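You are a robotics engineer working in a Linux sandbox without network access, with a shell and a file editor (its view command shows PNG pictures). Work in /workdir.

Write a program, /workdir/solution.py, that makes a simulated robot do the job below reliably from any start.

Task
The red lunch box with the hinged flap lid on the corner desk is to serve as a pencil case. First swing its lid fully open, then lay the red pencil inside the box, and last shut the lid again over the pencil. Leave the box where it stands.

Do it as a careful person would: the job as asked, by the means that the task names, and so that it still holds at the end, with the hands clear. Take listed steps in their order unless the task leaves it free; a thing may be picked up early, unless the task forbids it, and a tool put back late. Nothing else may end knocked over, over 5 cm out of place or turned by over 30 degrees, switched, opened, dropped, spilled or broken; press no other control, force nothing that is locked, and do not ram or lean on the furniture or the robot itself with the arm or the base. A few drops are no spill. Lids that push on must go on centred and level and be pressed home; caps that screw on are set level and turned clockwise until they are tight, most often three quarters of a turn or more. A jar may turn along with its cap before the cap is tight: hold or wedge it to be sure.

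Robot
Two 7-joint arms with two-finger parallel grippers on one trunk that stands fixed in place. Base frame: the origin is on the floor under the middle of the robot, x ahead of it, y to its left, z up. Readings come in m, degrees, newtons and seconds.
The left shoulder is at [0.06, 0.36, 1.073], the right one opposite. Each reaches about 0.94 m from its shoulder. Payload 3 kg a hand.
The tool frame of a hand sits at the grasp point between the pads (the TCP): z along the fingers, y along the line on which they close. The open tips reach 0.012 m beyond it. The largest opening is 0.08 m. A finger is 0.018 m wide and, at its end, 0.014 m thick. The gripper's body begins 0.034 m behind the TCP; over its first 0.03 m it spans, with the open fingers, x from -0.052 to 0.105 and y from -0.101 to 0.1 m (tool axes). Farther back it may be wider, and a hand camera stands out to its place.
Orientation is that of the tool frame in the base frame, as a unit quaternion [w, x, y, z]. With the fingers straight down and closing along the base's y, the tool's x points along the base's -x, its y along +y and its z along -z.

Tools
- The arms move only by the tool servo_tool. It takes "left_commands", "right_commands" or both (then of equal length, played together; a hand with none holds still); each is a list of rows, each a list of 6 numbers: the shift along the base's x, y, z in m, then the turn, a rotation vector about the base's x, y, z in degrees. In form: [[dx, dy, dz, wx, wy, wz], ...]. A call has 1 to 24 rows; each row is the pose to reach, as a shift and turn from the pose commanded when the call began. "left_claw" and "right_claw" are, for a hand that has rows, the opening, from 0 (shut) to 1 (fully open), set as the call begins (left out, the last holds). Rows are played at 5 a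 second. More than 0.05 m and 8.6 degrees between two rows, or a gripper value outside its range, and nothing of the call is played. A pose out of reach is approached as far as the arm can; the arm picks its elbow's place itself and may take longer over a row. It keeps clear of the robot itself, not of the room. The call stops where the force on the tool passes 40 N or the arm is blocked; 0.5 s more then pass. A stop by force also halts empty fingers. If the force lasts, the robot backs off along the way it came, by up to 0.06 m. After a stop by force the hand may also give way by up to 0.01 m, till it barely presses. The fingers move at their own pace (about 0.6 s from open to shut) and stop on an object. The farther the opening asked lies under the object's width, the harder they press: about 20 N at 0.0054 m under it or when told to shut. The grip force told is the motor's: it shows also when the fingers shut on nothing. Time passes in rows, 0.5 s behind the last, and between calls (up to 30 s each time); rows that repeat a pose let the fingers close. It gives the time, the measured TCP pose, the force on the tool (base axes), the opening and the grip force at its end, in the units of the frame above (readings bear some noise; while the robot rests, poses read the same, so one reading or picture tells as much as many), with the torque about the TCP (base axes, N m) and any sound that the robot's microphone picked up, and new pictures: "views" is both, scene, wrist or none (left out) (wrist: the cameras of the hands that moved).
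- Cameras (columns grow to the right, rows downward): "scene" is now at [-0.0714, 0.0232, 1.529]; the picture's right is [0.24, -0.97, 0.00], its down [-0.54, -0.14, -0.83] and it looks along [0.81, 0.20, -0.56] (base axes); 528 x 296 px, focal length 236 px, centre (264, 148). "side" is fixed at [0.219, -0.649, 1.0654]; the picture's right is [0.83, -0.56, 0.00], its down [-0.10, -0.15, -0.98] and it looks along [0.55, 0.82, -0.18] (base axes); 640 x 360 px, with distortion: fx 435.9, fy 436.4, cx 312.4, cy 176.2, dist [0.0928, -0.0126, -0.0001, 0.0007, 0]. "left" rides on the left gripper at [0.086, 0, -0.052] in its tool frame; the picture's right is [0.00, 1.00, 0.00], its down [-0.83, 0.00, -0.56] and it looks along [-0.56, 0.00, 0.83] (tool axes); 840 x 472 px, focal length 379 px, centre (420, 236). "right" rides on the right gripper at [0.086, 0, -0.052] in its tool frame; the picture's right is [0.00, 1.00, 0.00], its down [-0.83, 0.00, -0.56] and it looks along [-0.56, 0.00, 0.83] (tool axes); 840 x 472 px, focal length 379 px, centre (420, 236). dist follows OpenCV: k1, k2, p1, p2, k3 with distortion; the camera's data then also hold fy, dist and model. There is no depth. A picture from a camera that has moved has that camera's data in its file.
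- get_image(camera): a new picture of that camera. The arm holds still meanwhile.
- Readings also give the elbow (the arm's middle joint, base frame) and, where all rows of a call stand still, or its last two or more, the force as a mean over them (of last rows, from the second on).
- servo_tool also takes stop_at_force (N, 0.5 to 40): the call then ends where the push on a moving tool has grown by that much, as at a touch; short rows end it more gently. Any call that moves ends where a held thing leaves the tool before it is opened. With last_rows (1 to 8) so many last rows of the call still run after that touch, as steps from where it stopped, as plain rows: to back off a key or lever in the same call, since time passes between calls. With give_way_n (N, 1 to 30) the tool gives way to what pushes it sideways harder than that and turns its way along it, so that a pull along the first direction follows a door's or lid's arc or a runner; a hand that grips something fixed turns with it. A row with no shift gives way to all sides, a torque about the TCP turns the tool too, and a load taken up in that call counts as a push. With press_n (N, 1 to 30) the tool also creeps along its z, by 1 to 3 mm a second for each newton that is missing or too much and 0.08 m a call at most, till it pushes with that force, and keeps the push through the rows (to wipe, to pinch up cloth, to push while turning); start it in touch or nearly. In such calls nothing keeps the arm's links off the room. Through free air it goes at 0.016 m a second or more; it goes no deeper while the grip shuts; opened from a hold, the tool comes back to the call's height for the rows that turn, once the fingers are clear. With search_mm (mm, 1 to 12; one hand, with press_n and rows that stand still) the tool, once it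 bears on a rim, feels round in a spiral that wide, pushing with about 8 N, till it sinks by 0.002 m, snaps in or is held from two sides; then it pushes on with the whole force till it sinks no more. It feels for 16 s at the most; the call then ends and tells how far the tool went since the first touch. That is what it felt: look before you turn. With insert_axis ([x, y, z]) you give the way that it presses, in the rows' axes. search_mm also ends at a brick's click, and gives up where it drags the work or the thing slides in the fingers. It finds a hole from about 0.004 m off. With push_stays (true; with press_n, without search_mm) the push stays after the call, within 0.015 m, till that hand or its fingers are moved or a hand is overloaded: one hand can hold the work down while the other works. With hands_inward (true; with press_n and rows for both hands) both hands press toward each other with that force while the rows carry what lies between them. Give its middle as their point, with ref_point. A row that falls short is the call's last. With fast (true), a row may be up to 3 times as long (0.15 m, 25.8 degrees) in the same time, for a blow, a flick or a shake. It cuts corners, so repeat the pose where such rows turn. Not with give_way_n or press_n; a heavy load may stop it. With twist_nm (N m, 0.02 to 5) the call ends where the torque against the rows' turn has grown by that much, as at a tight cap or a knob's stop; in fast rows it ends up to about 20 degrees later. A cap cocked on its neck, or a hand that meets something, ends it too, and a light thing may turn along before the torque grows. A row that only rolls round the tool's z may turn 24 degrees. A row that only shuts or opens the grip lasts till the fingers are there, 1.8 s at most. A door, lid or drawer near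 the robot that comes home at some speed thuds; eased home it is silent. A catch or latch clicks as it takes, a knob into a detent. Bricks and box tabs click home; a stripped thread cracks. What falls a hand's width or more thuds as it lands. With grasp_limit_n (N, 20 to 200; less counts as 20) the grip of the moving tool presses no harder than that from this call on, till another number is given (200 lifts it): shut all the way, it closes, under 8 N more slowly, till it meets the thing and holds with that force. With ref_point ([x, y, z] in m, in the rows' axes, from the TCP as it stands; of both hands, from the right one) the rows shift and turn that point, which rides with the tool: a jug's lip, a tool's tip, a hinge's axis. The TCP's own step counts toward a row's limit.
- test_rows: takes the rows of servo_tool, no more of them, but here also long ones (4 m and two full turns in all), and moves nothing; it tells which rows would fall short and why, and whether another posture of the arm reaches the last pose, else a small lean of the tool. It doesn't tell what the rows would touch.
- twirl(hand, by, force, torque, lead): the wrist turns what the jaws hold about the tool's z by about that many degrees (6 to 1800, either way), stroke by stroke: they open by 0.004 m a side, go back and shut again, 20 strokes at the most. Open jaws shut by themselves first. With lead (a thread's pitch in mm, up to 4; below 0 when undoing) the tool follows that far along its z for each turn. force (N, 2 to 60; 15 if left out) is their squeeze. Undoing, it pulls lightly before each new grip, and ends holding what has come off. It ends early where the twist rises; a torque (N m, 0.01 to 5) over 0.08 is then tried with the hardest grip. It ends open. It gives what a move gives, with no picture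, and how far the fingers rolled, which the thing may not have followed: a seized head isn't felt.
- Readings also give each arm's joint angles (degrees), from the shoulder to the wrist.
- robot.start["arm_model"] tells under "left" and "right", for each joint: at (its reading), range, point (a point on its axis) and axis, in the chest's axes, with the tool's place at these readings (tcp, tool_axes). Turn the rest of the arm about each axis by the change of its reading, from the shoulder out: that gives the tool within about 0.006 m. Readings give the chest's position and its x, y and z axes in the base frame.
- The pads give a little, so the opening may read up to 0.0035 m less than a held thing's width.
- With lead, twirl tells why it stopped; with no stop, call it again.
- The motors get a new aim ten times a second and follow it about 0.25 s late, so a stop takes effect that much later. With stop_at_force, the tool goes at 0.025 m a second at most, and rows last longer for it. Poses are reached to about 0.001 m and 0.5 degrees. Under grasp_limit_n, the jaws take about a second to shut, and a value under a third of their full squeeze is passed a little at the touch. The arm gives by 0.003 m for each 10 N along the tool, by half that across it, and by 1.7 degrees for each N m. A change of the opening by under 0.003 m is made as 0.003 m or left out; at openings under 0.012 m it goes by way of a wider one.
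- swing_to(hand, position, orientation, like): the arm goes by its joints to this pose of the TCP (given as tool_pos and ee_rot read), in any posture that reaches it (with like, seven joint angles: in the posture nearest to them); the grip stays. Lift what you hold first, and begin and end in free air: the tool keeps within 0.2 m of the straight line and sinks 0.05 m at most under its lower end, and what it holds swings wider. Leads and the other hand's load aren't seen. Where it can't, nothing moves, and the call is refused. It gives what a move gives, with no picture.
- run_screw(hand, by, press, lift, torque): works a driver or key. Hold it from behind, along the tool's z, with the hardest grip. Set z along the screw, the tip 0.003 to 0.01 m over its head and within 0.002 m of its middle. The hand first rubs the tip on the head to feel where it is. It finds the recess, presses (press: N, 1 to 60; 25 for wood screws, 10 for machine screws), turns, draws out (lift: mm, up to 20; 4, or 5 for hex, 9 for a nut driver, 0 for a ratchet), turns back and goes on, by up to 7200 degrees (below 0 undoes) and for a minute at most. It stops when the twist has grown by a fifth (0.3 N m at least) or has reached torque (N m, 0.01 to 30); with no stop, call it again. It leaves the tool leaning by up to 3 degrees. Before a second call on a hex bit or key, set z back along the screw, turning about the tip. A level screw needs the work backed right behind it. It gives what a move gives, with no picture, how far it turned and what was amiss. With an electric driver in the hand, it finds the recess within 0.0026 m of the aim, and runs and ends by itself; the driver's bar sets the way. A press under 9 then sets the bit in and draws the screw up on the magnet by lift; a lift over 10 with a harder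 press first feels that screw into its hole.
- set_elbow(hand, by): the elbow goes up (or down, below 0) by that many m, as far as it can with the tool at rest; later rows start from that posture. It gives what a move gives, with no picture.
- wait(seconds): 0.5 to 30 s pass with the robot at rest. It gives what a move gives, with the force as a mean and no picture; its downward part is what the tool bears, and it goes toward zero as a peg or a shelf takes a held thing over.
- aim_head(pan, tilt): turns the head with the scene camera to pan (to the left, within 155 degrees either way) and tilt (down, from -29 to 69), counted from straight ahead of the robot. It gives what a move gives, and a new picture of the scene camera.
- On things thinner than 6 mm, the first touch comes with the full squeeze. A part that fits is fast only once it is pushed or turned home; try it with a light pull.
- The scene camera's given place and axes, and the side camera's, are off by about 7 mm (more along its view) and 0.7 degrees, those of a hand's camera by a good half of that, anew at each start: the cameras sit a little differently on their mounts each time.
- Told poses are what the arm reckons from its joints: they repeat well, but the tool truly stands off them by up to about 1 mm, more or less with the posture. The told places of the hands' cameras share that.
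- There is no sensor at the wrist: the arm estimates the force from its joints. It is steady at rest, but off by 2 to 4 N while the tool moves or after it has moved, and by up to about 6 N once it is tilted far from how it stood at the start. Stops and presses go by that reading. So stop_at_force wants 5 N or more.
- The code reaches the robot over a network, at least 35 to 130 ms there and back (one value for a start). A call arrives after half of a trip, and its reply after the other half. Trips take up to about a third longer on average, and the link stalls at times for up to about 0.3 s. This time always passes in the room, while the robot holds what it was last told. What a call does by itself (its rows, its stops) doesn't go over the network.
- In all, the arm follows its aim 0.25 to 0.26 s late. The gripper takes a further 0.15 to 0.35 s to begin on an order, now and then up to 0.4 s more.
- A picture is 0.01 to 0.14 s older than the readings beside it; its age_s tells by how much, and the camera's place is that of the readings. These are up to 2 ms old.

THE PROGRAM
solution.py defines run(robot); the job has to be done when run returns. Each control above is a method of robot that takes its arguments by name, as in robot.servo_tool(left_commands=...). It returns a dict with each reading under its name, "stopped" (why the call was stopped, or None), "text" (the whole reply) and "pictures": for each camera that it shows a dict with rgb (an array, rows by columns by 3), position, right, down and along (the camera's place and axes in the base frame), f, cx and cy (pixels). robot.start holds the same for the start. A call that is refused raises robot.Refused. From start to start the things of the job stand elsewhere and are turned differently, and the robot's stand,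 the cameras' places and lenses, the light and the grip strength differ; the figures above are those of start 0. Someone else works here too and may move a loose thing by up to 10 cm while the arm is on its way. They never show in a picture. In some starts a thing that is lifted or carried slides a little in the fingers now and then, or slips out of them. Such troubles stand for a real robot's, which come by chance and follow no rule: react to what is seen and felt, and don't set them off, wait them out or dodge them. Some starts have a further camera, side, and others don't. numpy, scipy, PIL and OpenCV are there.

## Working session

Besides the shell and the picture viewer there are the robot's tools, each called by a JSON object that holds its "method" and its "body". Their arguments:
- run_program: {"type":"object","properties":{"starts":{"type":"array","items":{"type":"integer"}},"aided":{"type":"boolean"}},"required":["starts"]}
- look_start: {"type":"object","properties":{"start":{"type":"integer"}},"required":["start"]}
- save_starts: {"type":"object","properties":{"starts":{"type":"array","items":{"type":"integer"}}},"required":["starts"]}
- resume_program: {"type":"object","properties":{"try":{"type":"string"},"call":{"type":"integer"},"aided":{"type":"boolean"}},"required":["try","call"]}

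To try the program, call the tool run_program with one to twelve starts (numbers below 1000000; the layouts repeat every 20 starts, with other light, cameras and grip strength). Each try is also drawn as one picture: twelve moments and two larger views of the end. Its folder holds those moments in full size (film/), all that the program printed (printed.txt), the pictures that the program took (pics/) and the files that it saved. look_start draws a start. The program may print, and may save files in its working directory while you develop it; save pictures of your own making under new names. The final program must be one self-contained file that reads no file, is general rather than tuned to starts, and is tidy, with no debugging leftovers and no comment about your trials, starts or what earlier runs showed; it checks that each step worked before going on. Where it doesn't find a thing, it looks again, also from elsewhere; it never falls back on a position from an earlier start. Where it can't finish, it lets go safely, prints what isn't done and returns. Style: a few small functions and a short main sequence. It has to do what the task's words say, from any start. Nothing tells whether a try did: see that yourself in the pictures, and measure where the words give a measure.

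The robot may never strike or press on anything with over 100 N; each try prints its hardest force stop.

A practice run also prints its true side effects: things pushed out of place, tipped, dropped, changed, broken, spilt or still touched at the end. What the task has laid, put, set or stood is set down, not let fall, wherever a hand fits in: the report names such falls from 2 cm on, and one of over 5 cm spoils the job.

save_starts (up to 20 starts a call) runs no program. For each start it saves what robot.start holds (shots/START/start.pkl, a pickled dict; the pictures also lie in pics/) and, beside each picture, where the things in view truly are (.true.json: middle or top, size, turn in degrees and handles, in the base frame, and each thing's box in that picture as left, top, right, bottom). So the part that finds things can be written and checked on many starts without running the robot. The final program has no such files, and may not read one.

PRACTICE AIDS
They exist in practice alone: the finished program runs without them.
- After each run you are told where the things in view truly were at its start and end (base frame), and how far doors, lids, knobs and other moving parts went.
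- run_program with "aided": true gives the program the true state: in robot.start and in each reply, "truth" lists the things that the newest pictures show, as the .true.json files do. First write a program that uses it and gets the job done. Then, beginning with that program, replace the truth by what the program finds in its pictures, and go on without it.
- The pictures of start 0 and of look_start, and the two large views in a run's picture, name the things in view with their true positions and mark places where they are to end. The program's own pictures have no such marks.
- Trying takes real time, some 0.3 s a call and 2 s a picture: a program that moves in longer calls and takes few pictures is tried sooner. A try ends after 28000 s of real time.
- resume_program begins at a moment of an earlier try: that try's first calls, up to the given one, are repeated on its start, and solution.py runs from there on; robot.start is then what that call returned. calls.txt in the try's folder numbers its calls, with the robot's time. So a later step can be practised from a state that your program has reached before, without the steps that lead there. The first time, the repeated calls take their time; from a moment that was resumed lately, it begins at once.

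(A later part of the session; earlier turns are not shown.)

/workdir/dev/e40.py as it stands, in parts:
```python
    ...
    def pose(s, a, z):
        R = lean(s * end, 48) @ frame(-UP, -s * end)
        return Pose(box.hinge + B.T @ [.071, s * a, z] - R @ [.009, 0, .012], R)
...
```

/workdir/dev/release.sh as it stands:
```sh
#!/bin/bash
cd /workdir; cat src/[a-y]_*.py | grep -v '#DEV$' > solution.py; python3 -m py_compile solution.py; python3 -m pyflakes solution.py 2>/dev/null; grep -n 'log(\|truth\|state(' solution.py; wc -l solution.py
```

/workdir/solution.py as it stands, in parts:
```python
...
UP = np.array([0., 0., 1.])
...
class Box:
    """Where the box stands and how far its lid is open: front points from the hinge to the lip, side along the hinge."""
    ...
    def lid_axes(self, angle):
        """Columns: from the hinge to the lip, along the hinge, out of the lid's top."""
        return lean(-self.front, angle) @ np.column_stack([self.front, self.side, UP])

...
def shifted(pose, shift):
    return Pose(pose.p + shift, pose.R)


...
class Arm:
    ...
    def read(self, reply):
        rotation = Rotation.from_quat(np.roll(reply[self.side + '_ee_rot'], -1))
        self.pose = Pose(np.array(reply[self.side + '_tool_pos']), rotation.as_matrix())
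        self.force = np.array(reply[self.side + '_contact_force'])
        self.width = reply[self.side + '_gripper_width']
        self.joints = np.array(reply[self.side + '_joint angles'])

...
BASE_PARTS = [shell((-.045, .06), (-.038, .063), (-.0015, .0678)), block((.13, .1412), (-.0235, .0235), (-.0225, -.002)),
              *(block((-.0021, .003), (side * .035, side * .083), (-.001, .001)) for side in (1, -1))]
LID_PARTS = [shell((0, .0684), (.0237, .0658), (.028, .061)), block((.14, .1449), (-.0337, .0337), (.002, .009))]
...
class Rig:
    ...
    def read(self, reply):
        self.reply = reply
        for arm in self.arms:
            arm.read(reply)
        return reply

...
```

```bash
cd /workdir; cat solution.py | sed -n 480,964p
```

```text
              *(block((-.0021, .003), (side * .035, side * .083), (-.001, .001)) for side in (1, -1))]
LID_PARTS = [shell((0, .0684), (.0237, .0658), (.028, .061)), block((.14, .1449), (-.0337, .0337), (.002, .009))]


def outline(view):
    """Pixels on the sharp stretches of the edge of the largest red thing."""
    red, mask = redness(view['rgb'])
    mask = morph(morph(mask, cv2.MORPH_CLOSE, 5), cv2.MORPH_OPEN, 9)
    contours = cv2.findContours(mask, cv2.RETR_EXTERNAL, cv2.CHAIN_APPROX_NONE)[0]
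    edge = max(contours, key=cv2.contourArea, default=np.zeros((0, 1, 2), int))[::3, 0]
    return edge[morph(red, cv2.MORPH_GRADIENT, 5)[edge[:, 1], edge[:, 0]] > 25]


def outside(view, pixels, box):
    """By how many pixels each one lies outside the box's silhouette."""
    parts = [box.hinge + part @ box.lid_axes(angle).T for parts, angle in ((BASE_PARTS, 0), (LID_PARTS, box.angle)) for part in parts]
    hulls = [ConvexHull(project(view, part)).equations for part in parts]
    return np.min([(pixels @ hull[:, :2].T + hull[:, 2]).max(1) for hull in hulls], 0)


def remounted(view, error):
    """The view with its camera shifted and turned on its mount, in units of the usual error."""
    axes = camera_axes(view)
    right, down, along = (axes @ Rotation.from_rotvec(error[3:] * .4, degrees=True).as_matrix()).T
    return dict(view, position=view['position'] + axes @ error[:3] * .003, right=right, down=down, along=along)


def fit_box(views, guess):
    """Fits the box, and the camera's mount with it, to the outlines; gives the share of them that agrees, and the box."""
    edges = [outline(view) for view in views]

    def misses(x, slack):
        off = np.concatenate([outside(remounted(view, x[4:10]), edge, Box(*x[:4])) for view, edge in zip(views, edges)])
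        return np.r_[x[4:], .3 * slack * np.arctan((off + .5 + .5 * x[10]) / slack)]

    x = np.r_[guess.pose, guess.angle, np.zeros(7)]
    for slack in (30, 5, 1):
        fit = least_squares(misses, x, x_scale=[.001, .001] + [1] * 9, max_nfev=25, ftol=1e-4, args=(slack,))
        x = fit.x
    return np.sum(abs(fit.fun[7:]) < .3) / max(len(fit.fun) - 7, 300), Box(*x[:4])


def spot_pencil(view, near):
    """The pencil on the desk: a straight, thin, red thing of its length."""
    rgb, places = top_view(view, near, .3, DESK + .004, .001)
    mask = redness(rgb)[1] & tinted(rgb, -25, 12, .3)
    thin = morph(mask & ~morph(morph(mask, cv2.MORPH_OPEN, 17), cv2.MORPH_DILATE, 7), cv2.MORPH_OPEN, 3)
    for patch in patches(thin):
        if patch.sum() > 400:
            middle, way, length, breadth = extent(places[patch])
            if .1 < length < .14 and breadth < .014:
                return Pencil(middle, way)


def pencil_on_floor(view, box):
    """Whether the pencil's pale point and dark end show, the right distance apart, on the red floor of the box."""
    rgb, places = top_view(view, box.middle, .13, DESK + .008, .001)
    floor = block_distance((places - box.middle) @ box.lid_axes(0), np.array([.063, .098, 1]), CORNER) < 0
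    red = redness(rgb)[0]
    around = morph(red, cv2.MORPH_CLOSE, 21)
    holes = (red < .55 * around) & (around > .5 * np.median(red[floor])) & floor
    spots = [patch for patch in patches(holes.astype(np.uint8)) if 8 < patch.sum() < 250]
    return any(.118 < np.linalg.norm(places[point].mean(0) - places[end].mean(0)) < .14 and rgb[point].mean() > 1.5 * rgb[end].mean()
               for point, end in product(spots, spots))


# ---------------------------------------------------------------- moving

class Rig:
    """The robot with its two arms, and what it has seen: the desk's corner, the box at first (home) and now."""

    def __init__(self, robot):
        self.robot = robot
        self.arms = Arm(robot.start, 'left'), Arm(robot.start, 'right')
        self.corner = self.home = self.box = self.views = None
        self.reply, self.setbacks, self.pencil_taken = robot.start, 0, False

    def other(self, arm):
        return self.arms[arm is self.arms[0]]

    def read(self, reply):
        self.reply = reply
        for arm in self.arms:
            arm.read(reply)
        return reply

    def look(self, camera):
        return self.robot.get_image(camera=camera)['pictures'][camera]

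    def move(self, paths, step=.03, claw=None, **options):
        """Leads each arm through its poses; False where a force or the arm's reach ended the move."""
        rows = {arm: [arm.aim] for arm in paths}
        for goals in zip(*paths.values()):
            legs = [(rows[arm][-1], goal) for arm, goal in zip(paths, goals)]
            span = max(max(np.linalg.norm(b.p - a.p), np.linalg.norm(twist(a, b)) * .004) for a, b in legs)
            count = int(span / step) + 1
            for arm, (a, b) in zip(paths, legs):
                rows[arm] += [between(a, b, (i + 1) / count) for i in range(count)]
        for first in range(1, len(rows[arm]), 24):
            for arm in paths:
                part = rows[arm][first:first + 24]
                options[arm.side + '_commands'] = [[*(pose.p - arm.aim.p), *twist(arm.aim, pose)] for pose in part]
                if claw is not None:
                    options[arm.side + '_claw'] = min(claw / .08, 1)
                arm.aim = part[-1]
            reply = self.read(self.robot.servo_tool(**options))
            if reply['stopped'] or 'out of reach' in reply['text']:
                for arm in self.arms if reply['stopped'] else paths:
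                    arm.aim = arm.pose
                return False
        return True

    def lead(self, arm, poses, **options):
        if not self.move({arm: poses}, **options):
            raise Failed(f'the {arm.side} hand was stopped on its way')

    def settle(self, arm, width):
        """Sets the jaws in free air and counts later moves from where the hand has come to rest."""
        self.grip(arm, width)
        arm.aim = arm.pose

    def grip(self, arm, width, **options):
        self.move({arm: [arm.aim] * 4}, claw=width, **options)

    def plan(self, arms, routes, box, other_joints=None, prefer=0):
        """The best plan for one of the arms, the other standing where it is or in the given posture."""
        plans = []
        for arm in arms:
            other = self.other(arm)
            balls = other.balls(np.array([other.joints if other_joints is None else other_joints]))[0]
            plans.append(arm.plan(routes, box, self.corner, balls, prefer))
        return max(plans, key=lambda plan: plan.score)

    def swing(self, plan):
        """Goes by the joints to the first pose of a plan; False unless the robot finds the rest of it within reach."""
        arm, (first, *rest) = plan.arm, plan.route.poses
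        try:
            reply = self.read(self.robot.swing_to(
                hand=arm.side, position=first.p.tolist(), like=plan.postures[0].tolist(),
                orientation=np.roll(Rotation.from_matrix(first.R).as_quat(), 1).tolist()))
        except self.robot.Refused as refusal:
            return False
        arm.aim = arm.pose
        if reply['stopped']:
            raise Failed(f'the {arm.side} arm was stopped on its way')
        rows = [[*(pose.p - arm.aim.p), *twist(arm.aim, pose)] for pose in [first] + rest]
        text = self.robot.test_rows(**{arm.side + '_commands': rows})['text']
        return 'fall short' not in text

    def set_out(self, arms, routes, prefer=0):
        """Brings one of the arms to the start of the best route that it can follow."""
        for _ in range(4):
            plan = self.plan(arms, routes, self.box, prefer=prefer)
            if plan.room > -.02 and self.swing(plan):
                return plan.arm, plan.route
            routes = [route for route in routes if route is not plan.route] or routes
        raise Failed('no hand finds a way there')


def park(rig, arm):
    spots = [np.array([x, np.sign(arm.points[0, 1]) * y, 1.02]) for x, y in ((.36, .3), (.33, .2))]
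    if min(np.linalg.norm(arm.pose.p - spot) for spot in spots) > .01:
        turns = [frame(-UP, turn(UP, yaw) @ [-1, 0, 0]) for yaw in (0, 90)]
        rig.set_out([arm], [Route([Pose(*pose)], [rig.box.angle]) for pose in product(spots, turns)])


def let_go(rig):
    """Sets down a pencil that is still held, and draws the hands back from the things on the desk."""
    for arm in rig.arms:
        if arm.pose.p[2] < 1 and arm.pose.p[0] > .4:
            holding = .004 < arm.width < .011
            if holding:
                rig.move({arm: [Pose(np.r_[arm.aim.p[:2], DESK + .014], arm.aim.R)]}, step=.01, stop_at_force=6)
            rig.grip(arm, .02 if holding else .08 * (arm.width > .004))
            back = shifted(arm.aim, -.04 * arm.aim.R[:, 2])
            rig.move({arm: [back, shifted(back, .05 * UP)]}, step=.01)


# ---------------------------------------------------------------- looking

def look_at(rig, arm, target, distance, yaws, pitch=0):
    rig.set_out([arm], view_routes(rig.box, target, distance, yaws, pitch))
    if arm.width < .07:
        rig.grip(arm, .08)
    return rig.look(arm.side)


def survey(rig):
    """Looks at the box from three sides and measures where it stands and how far its lid is open."""
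    for arm in (rig.arms[1], rig.arms[1], rig.arms[0], rig.arms[1]):
        park(rig, rig.other(arm))
        last, low = rig.box, rig.box.angle < 10
        target, distance = (last.middle + .04 * UP, .3) if low else (last.middle + .08 * UP, .38)
        try:
            rig.views = [look_at(rig, arm, target, distance, yaws) for yaws in ((-80, -60, -40), (0,), (80, 60, 40))]
        except Failed:
            continue
        guesses = product((0,) if rig.home else (0, 180), (0,) if low else (0, 60, LID_OPEN))
        fits = [fit_box(rig.views, Box(*(last.pose + [0, 0, half]), angle)) for half, angle in guesses]
        share, box = max(fits, key=lambda fit: fit[0])
        if share > .4:
            rig.box = box
        if share > .65 and last.offset(box)[0] < .05 and low == (box.angle < 10):
            return park(rig, arm)
    raise Failed('the box is not seen clearly')


def find_box(rig):
    """Spreads the arms, spots the box and the desk with the head's camera, and takes a close look at both."""
    rig.move({arm: [Pose(np.array([.28, .56 * np.sign(arm.points[0, 1]), 1.12]), arm.aim.R)] for arm in rig.arms}, step=.04)
    for pan, tilt in ((0, 45), (-25, 50), (25, 50), (0, 30)):
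        view = rig.read(rig.robot.aim_head(pan=pan, tilt=tilt))['pictures']['scene']
        rig.box = spot_box(view)
        rig.corner = rig.box and spot_desk_corner(view, rig.box.middle, .9)
        if rig.corner is not None:
            break
    else:
        raise Failed('the box is not found')
    inside = rig.corner + [.07, -.12, 0]
    corner = spot_desk_corner(look_at(rig, rig.arms[0], inside, .36, (-90, -45, 0), 25), inside, .25)
    if corner is not None and np.linalg.norm(corner - rig.corner) < .08:
        rig.corner = corner
    survey(rig)
    rig.home = rig.box


def find_pencil(rig):
    for aside, ahead, arm in ((.25, .17, 0), (.15, .1, 0), (.4, .2, 0), (.12, .3, 0), (-.12, .12, 1)):
        arm, target = rig.arms[arm], np.array([rig.corner[0] + ahead, rig.box.middle[1] + aside, DESK])
        try:
            pencil = spot_pencil(look_at(rig, arm, target, .38, (180, -135, 135, -90, 90), 30), target)
        except Failed:
            continue
        finally:
            park(rig, arm)
        if pencil:
            return pencil
    raise Failed('the pencil is not found')


def check_box(rig, arm):
    """A last look before a hand closes in on the box. Where someone has moved it, that is its place from now on."""
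    view, last = rig.look(arm.side), rig.box
    if np.sum(outside(view, outline(view), last) > 50) > 25:
        survey(rig)
        rig.home = Box(*(rig.home.pose + rig.box.pose - last.pose), rig.home.angle)
        raise Failed('the box has been moved')


# ---------------------------------------------------------------- the catch

def plan_opening(rig, box):
    """Which hand lifts the lip and how, and at which end of the box the other hand holds against it."""
    choices = []
    for arm, end, pitch, flip in product(rig.arms, (box.side, -box.side), (2, 8), (1, -1)):
        if end[0] < .6 and end[1] * np.sign(arm.points[0, 1]) < .75:
            hook = rig.plan([arm], [hook_route(box, end, pitch, flip)], box, prefer=.05)
            if hook.room > -.03:
                brace = rig.plan([rig.other(arm)], brace_routes(box, end), box, hook.postures[-1])
                choices.append((min(hook.room + .005, brace.room, .012) - .0006 * pitch + .001 * flip, end, hook))
    return max(choices, key=lambda choice: choice[0], default=(-1, None, None))


def strain_catch(rig, box, end, lifter, holder, idle):
    """Clamps the box between the hands, ever harder, and lifts the lip till its pull is gone."""
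    seat, axis, most, lifted = lifter.aim, np.cross(UP, end), 0, 0
    for k, size in enumerate((9, 16, 23, 28, 31, 33, 34, 35, 35, 36, 36, 36, 36)):
        hold, pull = holder.force - idle[holder], lifter.force - idle[lifter]
        before, lifted, most = lifted, lifter.pose.p[2] - seat.p[2], max(most, -pull[2])
        if lifter.width < .052 or lifted > .005 and (lifted - before > .0037 or -pull[2] < .3 * most):
            break
        load = (hold - pull * [1, 1, 0]) * [.5, .5, 1]
        wanted = size * unit(end - .3 * box.front + .72 * min(k, 1) * UP)
        push = np.clip((wanted - load) * 5e-4, -.004, .004)
        rise = np.clip(min(.001 + .0004 * k + .001 * max(0, k - 5), .011) - lifted, -.002, .003)
        upright = turn(axis, -twist(seat, lifter.pose) @ axis) @ lifter.aim.R
        goals = {holder: [shifted(holder.aim, -push)], lifter: [Pose(lifter.aim.p + [*push[:2], rise], upright)]}
        if not rig.move(goals, step=.0012) and k:
            break


def free_catch(rig):
    box = rig.box
    score, end, hook = plan_opening(rig, box)
    if score < -.025:
        raise Failed('the lip is out of reach')
    lifter, hook = rig.set_out([hook.arm], [hook.route], prefer=.05)
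    check_box(rig, lifter)
    rig.lead(lifter, hook.poses[1:2], step=.02, claw=.08)
    rig.settle(lifter, .08)
    rig.lead(lifter, hook.poses[2:], step=.004)
    rig.grip(lifter, .05, grasp_limit_n=32)
    if lifter.width < .054:
        raise Failed('the lip is not between the fingers')
    holder, brace = rig.set_out([rig.other(lifter)], brace_routes(box, end))
    rig.lead(holder, brace.poses[1:2], step=.02, claw=0)
    rig.settle(holder, 0)
    idle = {arm: arm.force for arm in rig.arms}
    rig.move({holder: brace.poses[2:]}, step=.004)
    strain_catch(rig, box, end, lifter, holder, idle)
    rest = Pose(np.r_[lifter.pose.p[:2], min(lifter.pose.p[2], hook.poses[2].p[2] + .006)], hook.poses[2].R)
    rig.move({holder: [shifted(holder.pose, .002 * end)], lifter: [rest]}, step=.003)
    rig.move({holder: [shifted(holder.aim, .025 * end), brace.poses[0]]})
    rig.grip(lifter, .08)
    rig.move({lifter: [shifted(rest, .02 * box.front), hook.poses[0]]}, step=.02)
    park(rig, holder)


# ---------------------------------------------------------------- the other steps

def swing_lid(rig, shutting):
    """Carries the lid to its end. If the jaws then cannot open freely, it is taken back up, where it leans off the finger."""
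    box = rig.box
    arm, route = rig.set_out(rig.arms, lid_routes(box, shutting))
    rig.settle(arm, .08)
    check_box(rig, arm)
    rig.lead(arm, route.poses[1:2], step=.015)
    rig.settle(arm, .08)
    rig.lead(arm, route.poses[2:3], step=.005)
    rig.grip(arm, route.widths[0], grasp_limit_n=20)
    rig.box = Box(*box.pose, LID_OPEN)
    stages = list(zip(route.poses[2:-2], route.widths))
    for pose, width in stages[1:]:
        rig.lead(arm, [pose], step=.008, claw=width)
    idle = arm.force
    rig.grip(arm, .08)
    if shutting and arm.force[2] - idle[2] > 5.5:
        for pose, width in stages[-1:] * 2 + stages[::-1]:
            rig.lead(arm, [pose], step=.008, claw=width)
        raise Failed('the lid has caught on a finger')
    rig.lead(arm, route.poses[-2:], step=.01)
    rig.box = Box(*box.pose, route.angles[-1])
    park(rig, arm)
    rig.box = Box(*box.pose, LID_OPEN)


def press_lid(rig):
    arm, route = rig.set_out(rig.arms, press_routes(rig.box))
    rig.grip(arm, 0)
    rig.lead(arm, route.poses[1:2], step=.02)
    idle = arm.force[2]
    for depth in np.arange(0, .02, .003):
        moved = rig.move({arm: [shifted(route.poses[2], -depth * UP)]}, step=.001)
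        if not moved or 'click' in rig.reply['text'] or arm.force[2] - idle > 27:
            break
    rig.lead(arm, route.poses[1::-1], step=.02)


def slide_box(rig, goal):
    arm, route = rig.set_out(rig.arms, slide_routes(rig.box, goal))
    rig.grip(arm, route.widths[0])
    rig.lead(arm, route.poses[1:2], step=.02)
    for _ in range(3):
        if rig.move({arm: route.poses[2:4]}, step=.003):
            break
    rig.lead(arm, [shifted(arm.aim, .09 * UP)], step=.015)
    rig.box = goal


def pinch_up(rig, arm, grasp):
    """Feels for what the pencil lies on and shuts the jaws just clear of it, lest they gather up paper."""
    rig.lead(arm, [shifted(grasp, .008 * UP)], step=.02)
    rig.move({arm: [shifted(grasp, -.0035 * UP)] * 3}, step=.0015)
    ground = arm.pose.p[2] - grasp.p[2]
    if ground > .003:
        raise Failed('a finger has come down on something')
    rig.lead(arm, [shifted(grasp, (ground + .0015) * UP)] * 3)
    rig.grip(arm, 0, grasp_limit_n=20)
    rig.pencil_taken = True


def carry_pencil(rig):
    """Lays the pencil in the box or, where no hand can, at a place from which the other one can."""
    box, pencil = rig.box, find_pencil(rig)
    routes = carry_routes(box, pencil, places_in_box(box), (-12, 0, 12))
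    routes += carry_routes(box, pencil, places_on_desk(box, rig.corner), (0,))
    arm, route = rig.set_out(rig.arms, routes)
    rig.settle(arm, route.widths[0])
    seen = spot_pencil(rig.look(arm.side), pencil.middle)
    if not seen or np.linalg.norm(seen.middle - pencil.middle) > .02 or abs(seen.way @ pencil.way) < .98:
        raise Failed('the pencil has been moved')
    pinch_up(rig, arm, shifted(route.poses[1], seen.middle - pencil.middle))
    for poses, step in ((route.poses[2:-1], .02), ([shifted(route.poses[-1], .01 * UP)], .015), (route.poses[-1:], .003)):
        if not .004 < arm.width < .011:
            raise Failed('the pencil is not between the fingers')
        rig.lead(arm, poses, step=step)
    rig.grip(arm, .016)
    rig.lead(arm, route.poses[-2:-4:-1], step=.015)


# ---------------------------------------------------------------- the job

def lid_is_shut(rig):
    return rig.box.angle < rig.home.angle + LID_AJAR / 2


def lid_is_open(rig):
    return rig.box.angle > LID_OPEN - 3


def pencil_is_in(rig):
    return rig.pencil_taken and any(pencil_on_floor(view, rig.box) for view in rig.views)


def box_is_home(rig):
    distance, turned = rig.box.offset(rig.home)
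    return distance < .012 and abs(turned) < 6


def room_left(rig, box):
    """The least room that the hands would have, with the box there, in the steps at the lid that are still to come."""
    room = rig.plan(rig.arms, lid_routes(Box(*box.pose, LID_OPEN), shutting=True), box).room
    if room > -.03 and box.angle < 10:
        room = min(room, rig.plan(rig.arms, lid_routes(box, shutting=False), box).room)
    if room > -.03 and lid_is_shut(rig):
        room = min(room, plan_opening(rig, box)[0] + .003)
    return room


def make_room(rig):
    """Slides the box, by as little as will do, where the hands lack room or it has drifted far; True if it did."""
    box, low = rig.box, rig.box.angle < 10
    best, most = box, -1 if low and box.offset(rig.home)[0] > .052 else room_left(rig, box)
    if most < (min(.008 * rig.setbacks - .006, .008) if low else -.012):
        for stand in stands(rig.home, box, rig.arms[1].points[0]):
            best, most = max((best, most), (stand, room_left(rig, stand) - .003), key=lambda choice: choice[1])
            if most > .006:
                break
    if best is not box:
        slide_box(rig, best)
    return best is not box


def open_lid(rig):
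    if rig.box.angle < 10 and make_room(rig):
        return
    if lid_is_shut(rig):
        free_catch(rig)
    else:
        swing_lid(rig, shutting=False)


def shut_lid(rig):
    if lid_is_open(rig) and make_room(rig):
        return
    if rig.box.angle < 10:
        press_lid(rig)
    else:
        swing_lid(rig, shutting=True)


def put_box_back(rig):
    slide_box(rig, rig.home)


def insist(rig, step, done, tries):
    """Takes a step and looks at the box, till the look shows that it has worked."""
    for _ in range(tries):
        if done(rig):
            return
        try:
            step(rig)
        except Failed as reason:
            print(f'Once more: {reason}.')
            rig.setbacks += 1
            let_go(rig)
        survey(rig)
    if not done(rig):
        raise Failed(f'{tries} attempts have failed')


def run(robot):
    rig = Rig(robot)
    steps = [('opening the lid', open_lid, lid_is_open, 16),
             ('laying the pencil in the box', carry_pencil, pencil_is_in, 6),
             ('shutting the lid', shut_lid, lid_is_shut, 9),
             ('leaving the box in its place', put_box_back, box_is_home, 4)]
    try:
        find_box(rig)
        while steps:
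            insist(rig, *steps[0][1:])
            del steps[0]
    except Failed as reason:
        let_go(rig)
        print(f'Not done: {", ".join(step[0] for step in steps)} ({reason}).')
```

```bash
cd /workdir; grep -n "as refusal" -A2 src/*.py; awk 'length>130 {print FILENAME": "FNR": "length}' solution.py; awk 'length>130' solution.py
```

```text
src/e_move.py:80:        except self.robot.Refused as refusal:
src/e_move.py-81-            log('   refused', str(refusal)[:200])  #DEV
src/e_move.py-82-            return False
solution.py: 105: 131
solution.py: 189: 134
solution.py: 377: 133
solution.py: 386: 131
solution.py: 495: 134
solution.py: 542: 133
# A route has the lid's angle at each pose, what speaks against it, how close the hand may come to the box, and the jaws' openings.
        """The route, and the postures along it, that leave the most room; other: the other arm's balls; prefer: an elbow held out."""
        poses = [shifted(first, .09 * UP), shifted(first, .014 * UP), first, last, shifted(last, .014 * UP), shifted(last, .09 * UP)]
    return [Box(*(home.pose[:2] + drawn * toward + [0, left]), home.pose[2] + turned if box.angle < 10 else box.pose[2], box.angle)
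    parts = [box.hinge + part @ box.lid_axes(angle).T for parts, angle in ((BASE_PARTS, 0), (LID_PARTS, box.angle)) for part in parts]
    return any(.118 < np.linalg.norm(places[point].mean(0) - places[end].mean(0)) < .14 and rgb[point].mean() > 1.5 * rgb[end].mean()
```

```bash
cd /workdir; python3 - <<'EOF'
import glob
reps = [
("""        except self.robot.Refused as refusal:
            log('   refused', str(refusal)[:200])  #DEV
""", """        except self.robot.Refused:
            log('   refused')  #DEV
"""),
("# A route has the lid's angle at each pose, what speaks against it, how close the hand may come to the box, and the jaws' openings.\n",
 "# A route has poses, the lid's angle at each, what speaks against it, how close the hand may come to the box,\n# and the jaws' openings.\n"),
('''        """The route, and the postures along it, that leave the most room; other: the other arm's balls; prefer: an elbow held out."""
''', '''        """The route, and the postures along it, that leave the most room.

        other holds the other arm's balls; prefer is the worth of an elbow that is held out.
        """
'''),
("""        poses = [shifted(first, .09 * UP), shifted(first, .014 * UP), first, last, shifted(last, .014 * UP), shifted(last, .09 * UP)]
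""", """        poses = [shifted(first, height * UP) for height in (.09, .014, 0)]
        poses += [shifted(last, height * UP) for height in (0, .014, .09)]
"""),
("""    return [Box(*(home.pose[:2] + drawn * toward + [0, left]), home.pose[2] + turned if box.angle < 10 else box.pose[2], box.angle)
            for drawn, left, turned in changes]
""", """    return [Box(*(home.pose[:2] + drawn * toward + [0, left]),
                home.pose[2] + turned if box.angle < 10 else box.pose[2], box.angle) for drawn, left, turned in changes]
"""),
("""    parts = [box.hinge + part @ box.lid_axes(angle).T for parts, angle in ((BASE_PARTS, 0), (LID_PARTS, box.angle)) for part in parts]
""", """    parts = [box.hinge + part @ box.lid_axes(angle).T
             for parts, angle in ((BASE_PARTS, 0), (LID_PARTS, box.angle)) for part in parts]
"""),
("""    return any(.118 < np.linalg.norm(places[point].mean(0) - places[end].mean(0)) < .14 and rgb[point].mean() > 1.5 * rgb[end].mean()
               for point, end in product(spots, spots))
""", """    return any(.118 < np.linalg.norm(places[point].mean(0) - places[end].mean(0)) < .14
               and rgb[point].mean() > 1.5 * rgb[end].mean() for point, end in product(spots, spots))
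"""),
]
for a,b in reps:
    n=0
    for f in glob.glob('src/*.py'):
        s=open(f).read()
        if a in s:
            open(f,'w').write(s.replace(a,b)); n+=1
    print(n, a[:60].strip())
EOF
bash dev/release.sh; awk 'length>130' solution.py; grep -n '#DEV\|print(' solution.py; md5sum solution.py; cp solution.py dev/release_2.py
```

```text
1 except self.robot.Refused as refusal:
            lo
1 # A route has the lid's angle at each pose, what speaks agai
1 """The route, and the postures along it, that leave
1 poses = [shifted(first, .09 * UP), shifted(first, .0
1 return [Box(*(home.pose[:2] + drawn * toward + [0, left]
1 parts = [box.hinge + part @ box.lid_axes(angle).T for pa
1 return any(.118 < np.linalg.norm(places[point].mean(0) -
970 solution.py
949:            print(f'Once more: {reason}.')
970:        print(f'Not done: {", ".join(step[0] for step in steps)} ({reason}).')
f31eb48789b618a96e13ccdab5fb78af  solution.py
```

{"method": "run_program", "body": {"starts": [20004,21003,22015,23001,24002,25006,26007,27009,28014,29016], "aided": false}}

```text
start 20004: the program ran to its end; ended at 371 s after 210 calls; force stops 0; side effects: none; picture: runs/086_start20004/film.png
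truly, at the start (base frame, m): lunch box lid middle [0.786, -0.193, 0.797], turned to -0.0 degrees (shut 0.0, open 105.0); pencil middle [0.761, 0.075, 0.734], turned 92.0 degrees; circuit sketch middle [0.707, 0.064, 0.73], its own corners [[0.599, 0.082, 0.73], [0.681, -0.042, 0.73], [0.814, 0.046, 0.73], [0.733, 0.17, 0.731]], 100% lying open; lunch box middle [0.789, -0.192, 0.752], turned -77.0 degrees; memory card box middle [0.819, 0.231, 0.741], turned 20.0 degrees; timing sketch middle [0.762, -0.168, 0.73], its own corners [[0.741, -0.321, 0.73], [0.891, -0.252, 0.73], [0.782, -0.016, 0.73], [0.633, -0.084, 0.731]], 100% lying open; coaster middle [0.819, 0.231, 0.732], turned 0.0 degrees
truly, at the end (base frame, m): lunch box lid middle [0.785, -0.193, 0.797], turned to -0.0 degrees (shut 0.0, open 105.0); pencil middle [0.76, -0.202, 0.738], turned 102.0 degrees; lunch box top [0.788, -0.192, 0.734], turned -77.0 degrees
truly, parts that move: lunch box lid turns from 0 (shut) to 105 (open) degrees: -0 at the start, -0 to 105 on the way, -0 at the end; silver first monitor turns from 0 (shut) to 25 (open) degrees: 0 at the start, 0 to 0 on the way, 0 at the end; office chair seat turns from 0 (shut) to 360 (open) degrees: -0 at the start, -0 to -0 on the way, -0 at the end

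start 21003: the program ran to its end; ended at 447 s after 241 calls; force stops 2, the hardest at 40 N; side effects: none; picture: runs/086_start21003/film.png
truly, at the start (base frame, m): lunch box lid middle [0.768, -0.049, 0.797], turned to -0.0 degrees (shut 0.0, open 105.0); pencil middle [0.788, 0.255, 0.734], turned -168.0 degrees; circuit sketch middle [0.707, 0.214, 0.73], its own corners [[0.599, 0.232, 0.73], [0.681, 0.108, 0.73], [0.814, 0.196, 0.73], [0.733, 0.32, 0.731]], 100% lying open
truly, at the end (base frame, m): lunch box lid middle [0.764, -0.046, 0.797], turned to -0.0 degrees (shut 0.0, open 105.0); pencil middle [0.779, -0.015, 0.738], turned 127.0 degrees
truly, parts that move: lunch box lid turns from 0 (shut) to 105 (open) degrees: -0 at the start, -0 to 105 on the way, -0 at the end; silver first monitor turns from 0 (shut) to 25 (open) degrees: 0 at the start, 0 to 0 on the way, 0 at the end

start 22015: the program ran to its end; ended at 412 s after 234 calls; force stops 0; side effects: none; picture: runs/086_start22015/film.png
truly, at the start (base frame, m): lunch box lid middle [0.709, -0.141, 0.797], turned to -0.0 degrees (shut 0.0, open 105.0); pencil middle [0.654, 0.193, 0.734], turned -94.0 degrees; circuit sketch middle [0.657, 0.114, 0.73], its own corners [[0.549, 0.132, 0.73], [0.631, 0.008, 0.73], [0.764, 0.096, 0.73], [0.683, 0.22, 0.73]], 100% lying open; memory card box middle [0.769, 0.281, 0.741], turned 20.0 degrees; coaster middle [0.769, 0.281, 0.732], turned 0.0 degrees; mug cover middle [0.915, 0.129, 0.834], turned 0.0 degrees
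truly, at the end (base frame, m): lunch box lid middle [0.708, -0.143, 0.797], turned to -0.0 degrees (shut 0.0, open 105.0); pencil middle [0.732, -0.142, 0.738], turned 108.0 degrees; circuit sketch middle [0.657, 0.114, 0.73], its own corners [[0.549, 0.132, 0.73], [0.631, 0.008, 0.73], [0.764, 0.097, 0.73], [0.683, 0.22, 0.73]], 100% lying open
truly, parts that move: lunch box lid turns from 0 (shut) to 105 (open) degrees: -0 at the start, -0 to 105 on the way, -0 at the end; office chair seat turns from 0 (shut) to 360 (open) degrees: -0 at the start, -0 to -0 on the way, -0 at the end; silver first monitor turns from 0 (shut) to 25 (open) degrees: 0 at the start, 0 to 0 on the way, 0 at the end

start 23001: the program ran to its end; ended at 496 s after 271 calls; force stops 0; side effects: none; picture: runs/086_start23001/film.png
truly, at the start (base frame, m): lunch box lid middle [0.865, -0.106, 0.797], turned to -0.0 degrees (shut 0.0, open 105.0); pencil middle [0.752, 0.128, 0.734], turned -142.0 degrees; circuit sketch middle [0.757, 0.114, 0.73], its own corners [[0.649, 0.132, 0.731], [0.731, 0.008, 0.73], [0.864, 0.096, 0.73], [0.783, 0.22, 0.731]], 100% lying open
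truly, at the end (base frame, m): lunch box lid middle [0.865, -0.095, 0.797], turned to -0.0 degrees (shut 0.0, open 105.0); pencil middle [0.859, -0.124, 0.738], turned 178.0 degrees
truly, parts that move: lunch box lid turns from 0 (shut) to 105 (open) degrees: -0 at the start, -0 to 105 on the way, -0 at the end; office chair seat turns from 0 (shut) to 360 (open) degrees: -0 at the start, -0 to -0 on the way, -0 at the end; silver first monitor turns from 0 (shut) to 25 (open) degrees: 0 at the start, 0 to 0 on the way, 0 at the end

start 24002: the program ran to its end; ended at 332 s after 192 calls; force stops 0; side effects: none; picture: runs/086_start24002/film.png
truly, at the start (base frame, m): lunch box lid middle [0.753, -0.111, 0.797], turned to -0.0 degrees (shut 0.0, open 105.0); pencil middle [0.744, 0.097, 0.734], turned 57.0 degrees; lunch box middle [0.754, -0.108, 0.752], turned -15.0 degrees; circuit sketch middle [0.707, 0.114, 0.73], its own corners [[0.599, 0.132, 0.73], [0.681, 0.008, 0.73], [0.814, 0.096, 0.73], [0.733, 0.22, 0.73]], 100% lying open; timing sketch middle [0.762, -0.118, 0.73], its own corners [[0.741, -0.271, 0.73], [0.891, -0.202, 0.73], [0.782, 0.034, 0.73], [0.633, -0.035, 0.731]], 100% lying open
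truly, at the end (base frame, m): lunch box lid middle [0.754, -0.109, 0.797], turned to -0.0 degrees (shut 0.0, open 105.0); pencil middle [0.723, -0.128, 0.738], turned 165.0 degrees
truly, parts that move: lunch box lid turns from 0 (shut) to 105 (open) degrees: -0 at the start, -0 to 105 on the way, -0 at the end; office chair seat turns from 0 (shut) to 360 (open) degrees: -0 at the start, -0 to -0 on the way, -0 at the end; silver first monitor turns from 0 (shut) to 25 (open) degrees: 0 at the start, 0 to 0 on the way, 0 at the end

start 25006: the program ran to its end; ended at 353 s after 199 calls; force stops 1, the hardest at 40 N; side effects: none; picture: runs/086_start25006/film.png
truly, at the start (base frame, m): lunch box lid middle [0.635, -0.111, 0.797], turned to -0.0 degrees (shut 0.0, open 105.0); pencil middle [0.602, 0.185, 0.734], turned 76.0 degrees; circuit sketch middle [0.607, 0.114, 0.73], its own corners [[0.499, 0.132, 0.73], [0.581, 0.008, 0.73], [0.714, 0.096, 0.73], [0.633, 0.22, 0.73]], 100% lying open; memory card box middle [0.719, 0.281, 0.741], turned 20.0 degrees; coaster middle [0.719, 0.281, 0.732], turned 0.0 degrees; lunch box middle [0.638, -0.112, 0.752], turned -104.0 degrees; mug cover middle [0.865, 0.129, 0.834], turned 0.0 degrees; timing sketch middle [0.662, -0.118, 0.73], its own corners [[0.641, -0.271, 0.73], [0.791, -0.202, 0.73], [0.682, 0.034, 0.73], [0.533, -0.035, 0.731]], 100% lying open; fleece wrap middle [0.77, -0.511, 0.79], its own corners [[1.067, -0.591, 0.765], [0.585, -0.237, 0.658], [0.689, -0.497, 0.42], [0.968, -0.633, 0.594]], 17% lying open; mug middle [0.847, 0.132, 0.773], turned 170.0 degrees
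truly, at the end (base frame, m): lunch box lid middle [0.636, -0.112, 0.797], turned to -0.0 degrees (shut 0.0, open 105.0); pencil middle [0.609, -0.104, 0.738], turned 75.0 degrees; circuit sketch middle [0.607, 0.114, 0.73], its own corners [[0.5, 0.132, 0.73], [0.581, 0.008, 0.73], [0.715, 0.096, 0.73], [0.634, 0.22, 0.73]], 100% lying open; lunch box middle [0.639, -0.113, 0.752], turned -104.0 degrees; timing sketch middle [0.66, -0.114, 0.73], its own corners [[0.635, -0.266, 0.73], [0.787, -0.202, 0.73], [0.686, 0.038, 0.73], [0.534, -0.026, 0.731]], 100% lying open
truly, parts that move: lunch box lid turns from 0 (shut) to 105 (open) degrees: -0 at the start, -0 to 105 on the way, -0 at the end; office chair seat turns from 0 (shut) to 360 (open) degrees: -0 at the start, -0 to -0 on the way, -0 at the end; silver first monitor turns from 0 (shut) to 25 (open) degrees: 0 at the start, 0 to 0 on the way, 0 at the end

start 26007: the program ran to its end; ended at 304 s after 179 calls; force stops 1, the hardest at 40 N; side effects: none; picture: runs/086_start26007/film.png
truly, at the start (base frame, m): lunch box lid middle [0.715, -0.085, 0.797], turned to -0.0 degrees (shut 0.0, open 105.0); pencil middle [0.77, 0.171, 0.734], turned 103.0 degrees; lunch box middle [0.715, -0.088, 0.752], turned 173.0 degrees; timing sketch middle [0.762, -0.068, 0.73], its own corners [[0.741, -0.221, 0.73], [0.891, -0.152, 0.73], [0.782, 0.084, 0.73], [0.633, 0.016, 0.731]], 100% lying open
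truly, at the end (base frame, m): lunch box lid middle [0.718, -0.09, 0.797], turned to -0.0 degrees (shut 0.0, open 105.0); pencil middle [0.719, -0.066, 0.738], turned 175.0 degrees
truly, parts that move: lunch box lid turns from 0 (shut) to 105 (open) degrees: -0 at the start, -0 to 105 on the way, -0 at the end; silver first monitor turns from 0 (shut) to 25 (open) degrees: 0 at the start, 0 to 0 on the way, 0 at the end

start 27009: the program ran to its end; ended at 353 s after 203 calls; force stops 1, the hardest at 40 N; side effects: none; picture: runs/086_start27009/film.png
truly, at the start (base frame, m): lunch box lid middle [0.697, -0.043, 0.797], turned to -0.0 degrees (shut 0.0, open 105.0); pencil middle [0.679, 0.222, 0.734], turned 59.0 degrees; circuit sketch middle [0.657, 0.214, 0.73], its own corners [[0.549, 0.232, 0.73], [0.631, 0.108, 0.73], [0.764, 0.196, 0.73], [0.683, 0.32, 0.731]], 100% lying open; memory card box middle [0.769, 0.381, 0.741], turned 20.0 degrees; coaster middle [0.769, 0.381, 0.732], turned 0.0 degrees; mug cover middle [0.915, 0.229, 0.834], turned 0.0 degrees; mug middle [0.897, 0.232, 0.773], turned 170.0 degrees; test wire middle [0.884, 0.234, 0.731]; lunch box middle [0.699, -0.045, 0.752], turned -134.0 degrees
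truly, at the end (base frame, m): lunch box lid middle [0.698, -0.044, 0.797], turned to -0.0 degrees (shut 0.0, open 105.0); pencil middle [0.675, -0.024, 0.738], turned 47.0 degrees; circuit sketch middle [0.656, 0.214, 0.73], its own corners [[0.549, 0.232, 0.73], [0.63, 0.109, 0.73], [0.764, 0.196, 0.73], [0.683, 0.32, 0.73]], 100% lying open
truly, parts that move: lunch box lid turns from 0 (shut) to 105 (open) degrees: -0 at the start, -0 to 105 on the way, -0 at the end; office chair seat turns from 0 (shut) to 360 (open) degrees: -0 at the start, -0 to -0 on the way, -0 at the end; silver first monitor turns from 0 (shut) to 25 (open) degrees: 0 at the start, 0 to 0 on the way, 0 at the end

start 28014: the program ran to its end; ended at 379 s after 218 calls; force stops 1, the hardest at 40 N; side effects: none; picture: runs/086_start28014/film.png
truly, at the start (base frame, m): lunch box lid middle [0.716, -0.044, 0.797], turned to -0.0 degrees (shut 0.0, open 105.0); pencil middle [0.709, 0.283, 0.734], turned -49.0 degrees; lunch box middle [0.715, -0.046, 0.752], turned 150.0 degrees
truly, at the end (base frame, m): lunch box lid middle [0.716, -0.043, 0.797], turned to -0.0 degrees (shut 0.0, open 105.0); pencil middle [0.742, -0.019, 0.738], turned -31.0 degrees; lunch box top [0.715, -0.045, 0.734], turned 150.0 degrees
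truly, parts that move: lunch box lid turns from 0 (shut) to 105 (open) degrees: -0 at the start, -0 to 105 on the way, -0 at the end; silver first monitor turns from 0 (shut) to 25 (open) degrees: 0 at the start, 0 to 0 on the way, 0 at the end
Once more: the left hand was stopped on its way.

start 29016: the program ran to its end; ended at 343 s after 199 calls; force stops 1, the hardest at 40 N; side effects: none; picture: runs/086_start29016/film.png
truly, at the start (base frame, m): lunch box lid middle [0.716, 0.039, 0.797], turned to -0.0 degrees (shut 0.0, open 105.0); pencil middle [0.71, 0.287, 0.734], turned 149.0 degrees; circuit sketch middle [0.707, 0.264, 0.73], its own corners [[0.599, 0.282, 0.73], [0.681, 0.158, 0.73], [0.814, 0.246, 0.73], [0.733, 0.37, 0.73]], 100% lying open
truly, at the end (base frame, m): lunch box lid middle [0.717, 0.039, 0.797], turned to -0.0 degrees (shut 0.0, open 105.0); pencil middle [0.697, 0.066, 0.738], turned -154.0 degrees; lunch box top [0.718, 0.037, 0.734], turned -154.0 degrees
truly, parts that move: lunch box lid turns from 0 (shut) to 105 (open) degrees: -0 at the start, -0 to 105 on the way, -0 at the end; silver first monitor turns from 0 (shut) to 25 (open) degrees: 0 at the start, 0 to 0 on the way, 0 at the end
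```

View /workdir/runs/086_start21003/film.png

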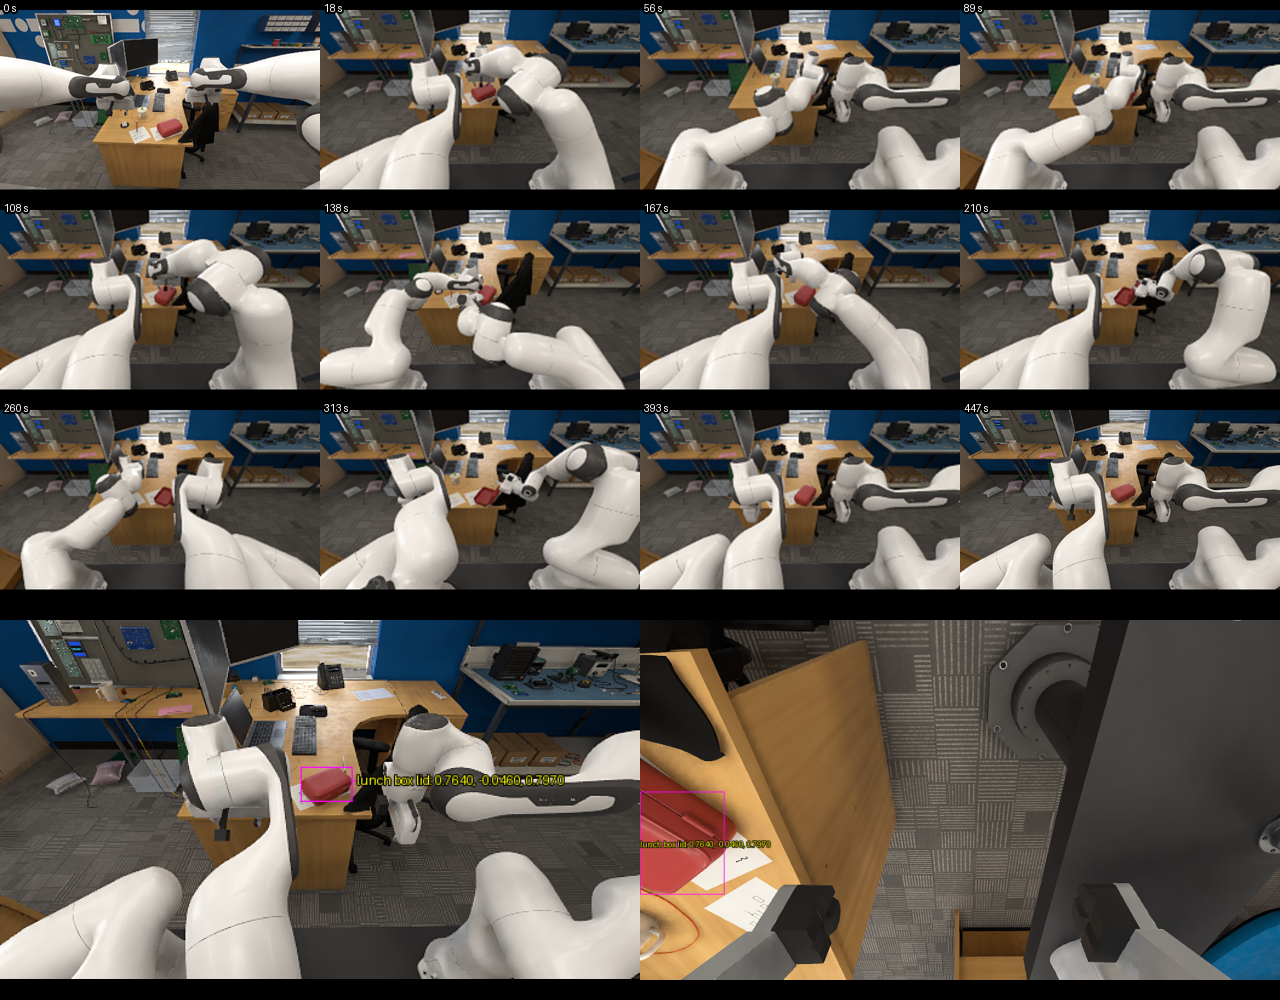

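View /workdir/runs/086_start28014/film.png

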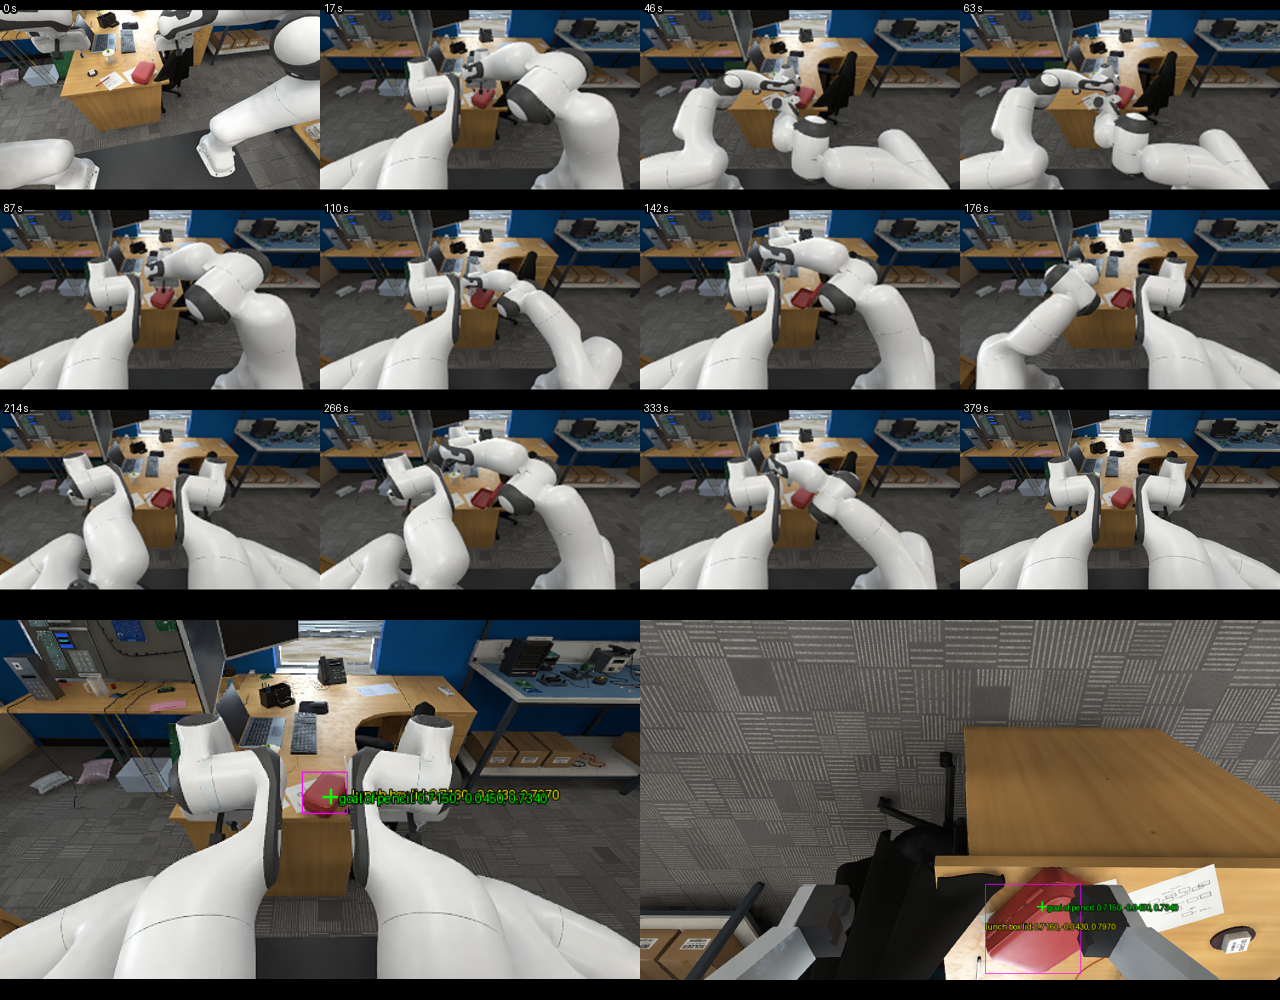

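```bash
cd /workdir; for d in runs/086_*; do echo "== $d: $(cat $d/printed.txt | tr '\n' ' ')"; done; head -5 runs/086_start28014/calls.txt; grep -n -i 'stop\|force' runs/086_start28014/calls.txt | head -20
```

```text
== runs/086_start20004: 
== runs/086_start21003: 
== runs/086_start22015: 
== runs/086_start23001: 
== runs/086_start24002: 
== runs/086_start25006: 
== runs/086_start26007: 
== runs/086_start27009: 
== runs/086_start28014: Once more: the left hand was stopped on its way. 
== runs/086_start29016: 
1 2.8 s servo_tool
2 4.0 s aim_head
3 6.8 s swing_to
4 6.8 s test_rows
5 6.9 s get_image
```

```bash
cd /workdir; sed -n 95,160p runs/086_start28014/calls.txt | paste -sd' ' | fold -w 200; ls runs/086_start28014 runs/086_start28014/pics | paste -sd' ' | fold -w 200
```

```text
95 157.7 s swing_to 96 157.8 s test_rows 97 157.8 s get_image 98 161.7 s swing_to 99 161.8 s test_rows 100 176.1 s swing_to 101 176.2 s test_rows 102 178.0 s servo_tool 103 178.1 s get_image 104 179.5
 s servo_tool 105 182.1 s servo_tool 106 183.2 s servo_tool 107 186.0 s servo_tool 108 191.0 s servo_tool 109 192.3 s servo_tool 110 194.9 s servo_tool 111 198.2 s swing_to 112 198.3 s test_rows 113 2
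02.6 s swing_to 114 202.7 s test_rows 115 202.7 s get_image 116 205.0 s swing_to 117 205.0 s test_rows 118 205.1 s get_image 119 208.3 s swing_to 120 208.4 s test_rows 121 208.5 s get_image 122 214.0 
s swing_to 123 214.1 s test_rows 124 218.1 s swing_to 125 218.1 s test_rows 126 220.1 s servo_tool 127 220.2 s get_image 128 224.1 s swing_to 129 224.2 s test_rows 130 237.6 s swing_to 131 237.7 s tes
t_rows 132 240.1 s servo_tool 133 240.1 s get_image 134 241.5 s servo_tool 135 244.1 s servo_tool 136 245.3 s servo_tool 137 248.3 s servo_tool 138 251.9 s servo_tool 139 252.9 s servo_tool 140 254.2 
s servo_tool 141 256.0 s servo_tool 142 257.8 s servo_tool 143 261.4 s swing_to 144 261.5 s test_rows 145 265.9 s swing_to 146 265.9 s test_rows 147 266.0 s get_image 148 268.2 s swing_to 149 268.3 s 
test_rows 150 268.4 s get_image 151 271.6 s swing_to 152 271.7 s test_rows 153 271.8 s get_image 154 277.3 s swing_to 155 277.4 s test_rows 156 284.3 s swing_to 157 284.4 s test_rows 158 286.6 s servo
_tool 159 286.6 s get_image 160 287.8 s servo_tool
runs/086_start28014: calls.txt film film.png pics printed.txt solution.py  runs/086_start28014/pics: 000_left.json 000_left.png 000_right.json 000_right.png 000_scene.json 000_scene.png 000_side.json 
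000_side.png 002_scene.json 002_scene.png 005_left.json 005_left.png 011_right.json 011_right.png 015_right.json 015_right.png 018_right.json 018_right.png 025_left.json 025_left.png 065_right.json 06
5_right.png 069_right.json 069_right.png 072_right.json 072_right.png 080_right.json 080_right.png 105_right.json 105_right.png 108_right.json 108_right.png 111_right.json 111_right.png 117_left.json 
117_left.png 125_left.json 125_left.png 140_right.json 140_right.png 143_right.json 143_right.png 146_right.json 146_right.png 153_left.json 153_left.png 160_left.json 160_left.png 177_right.json 177_
right.png 180_right.json 180_right.png 183_right.json 183_right.png 190_left.json 190_left.png 212_right.json 212_right.png 215_right.json 215_right.png 218_right.json 218_right.png 222_right.json 222
_right.png 225_right.json 225_right.png 228_right.json 228_right.png 243_right.json 243_right.png 247_right.json 247_right.png 250_right.json 250_right.png
```

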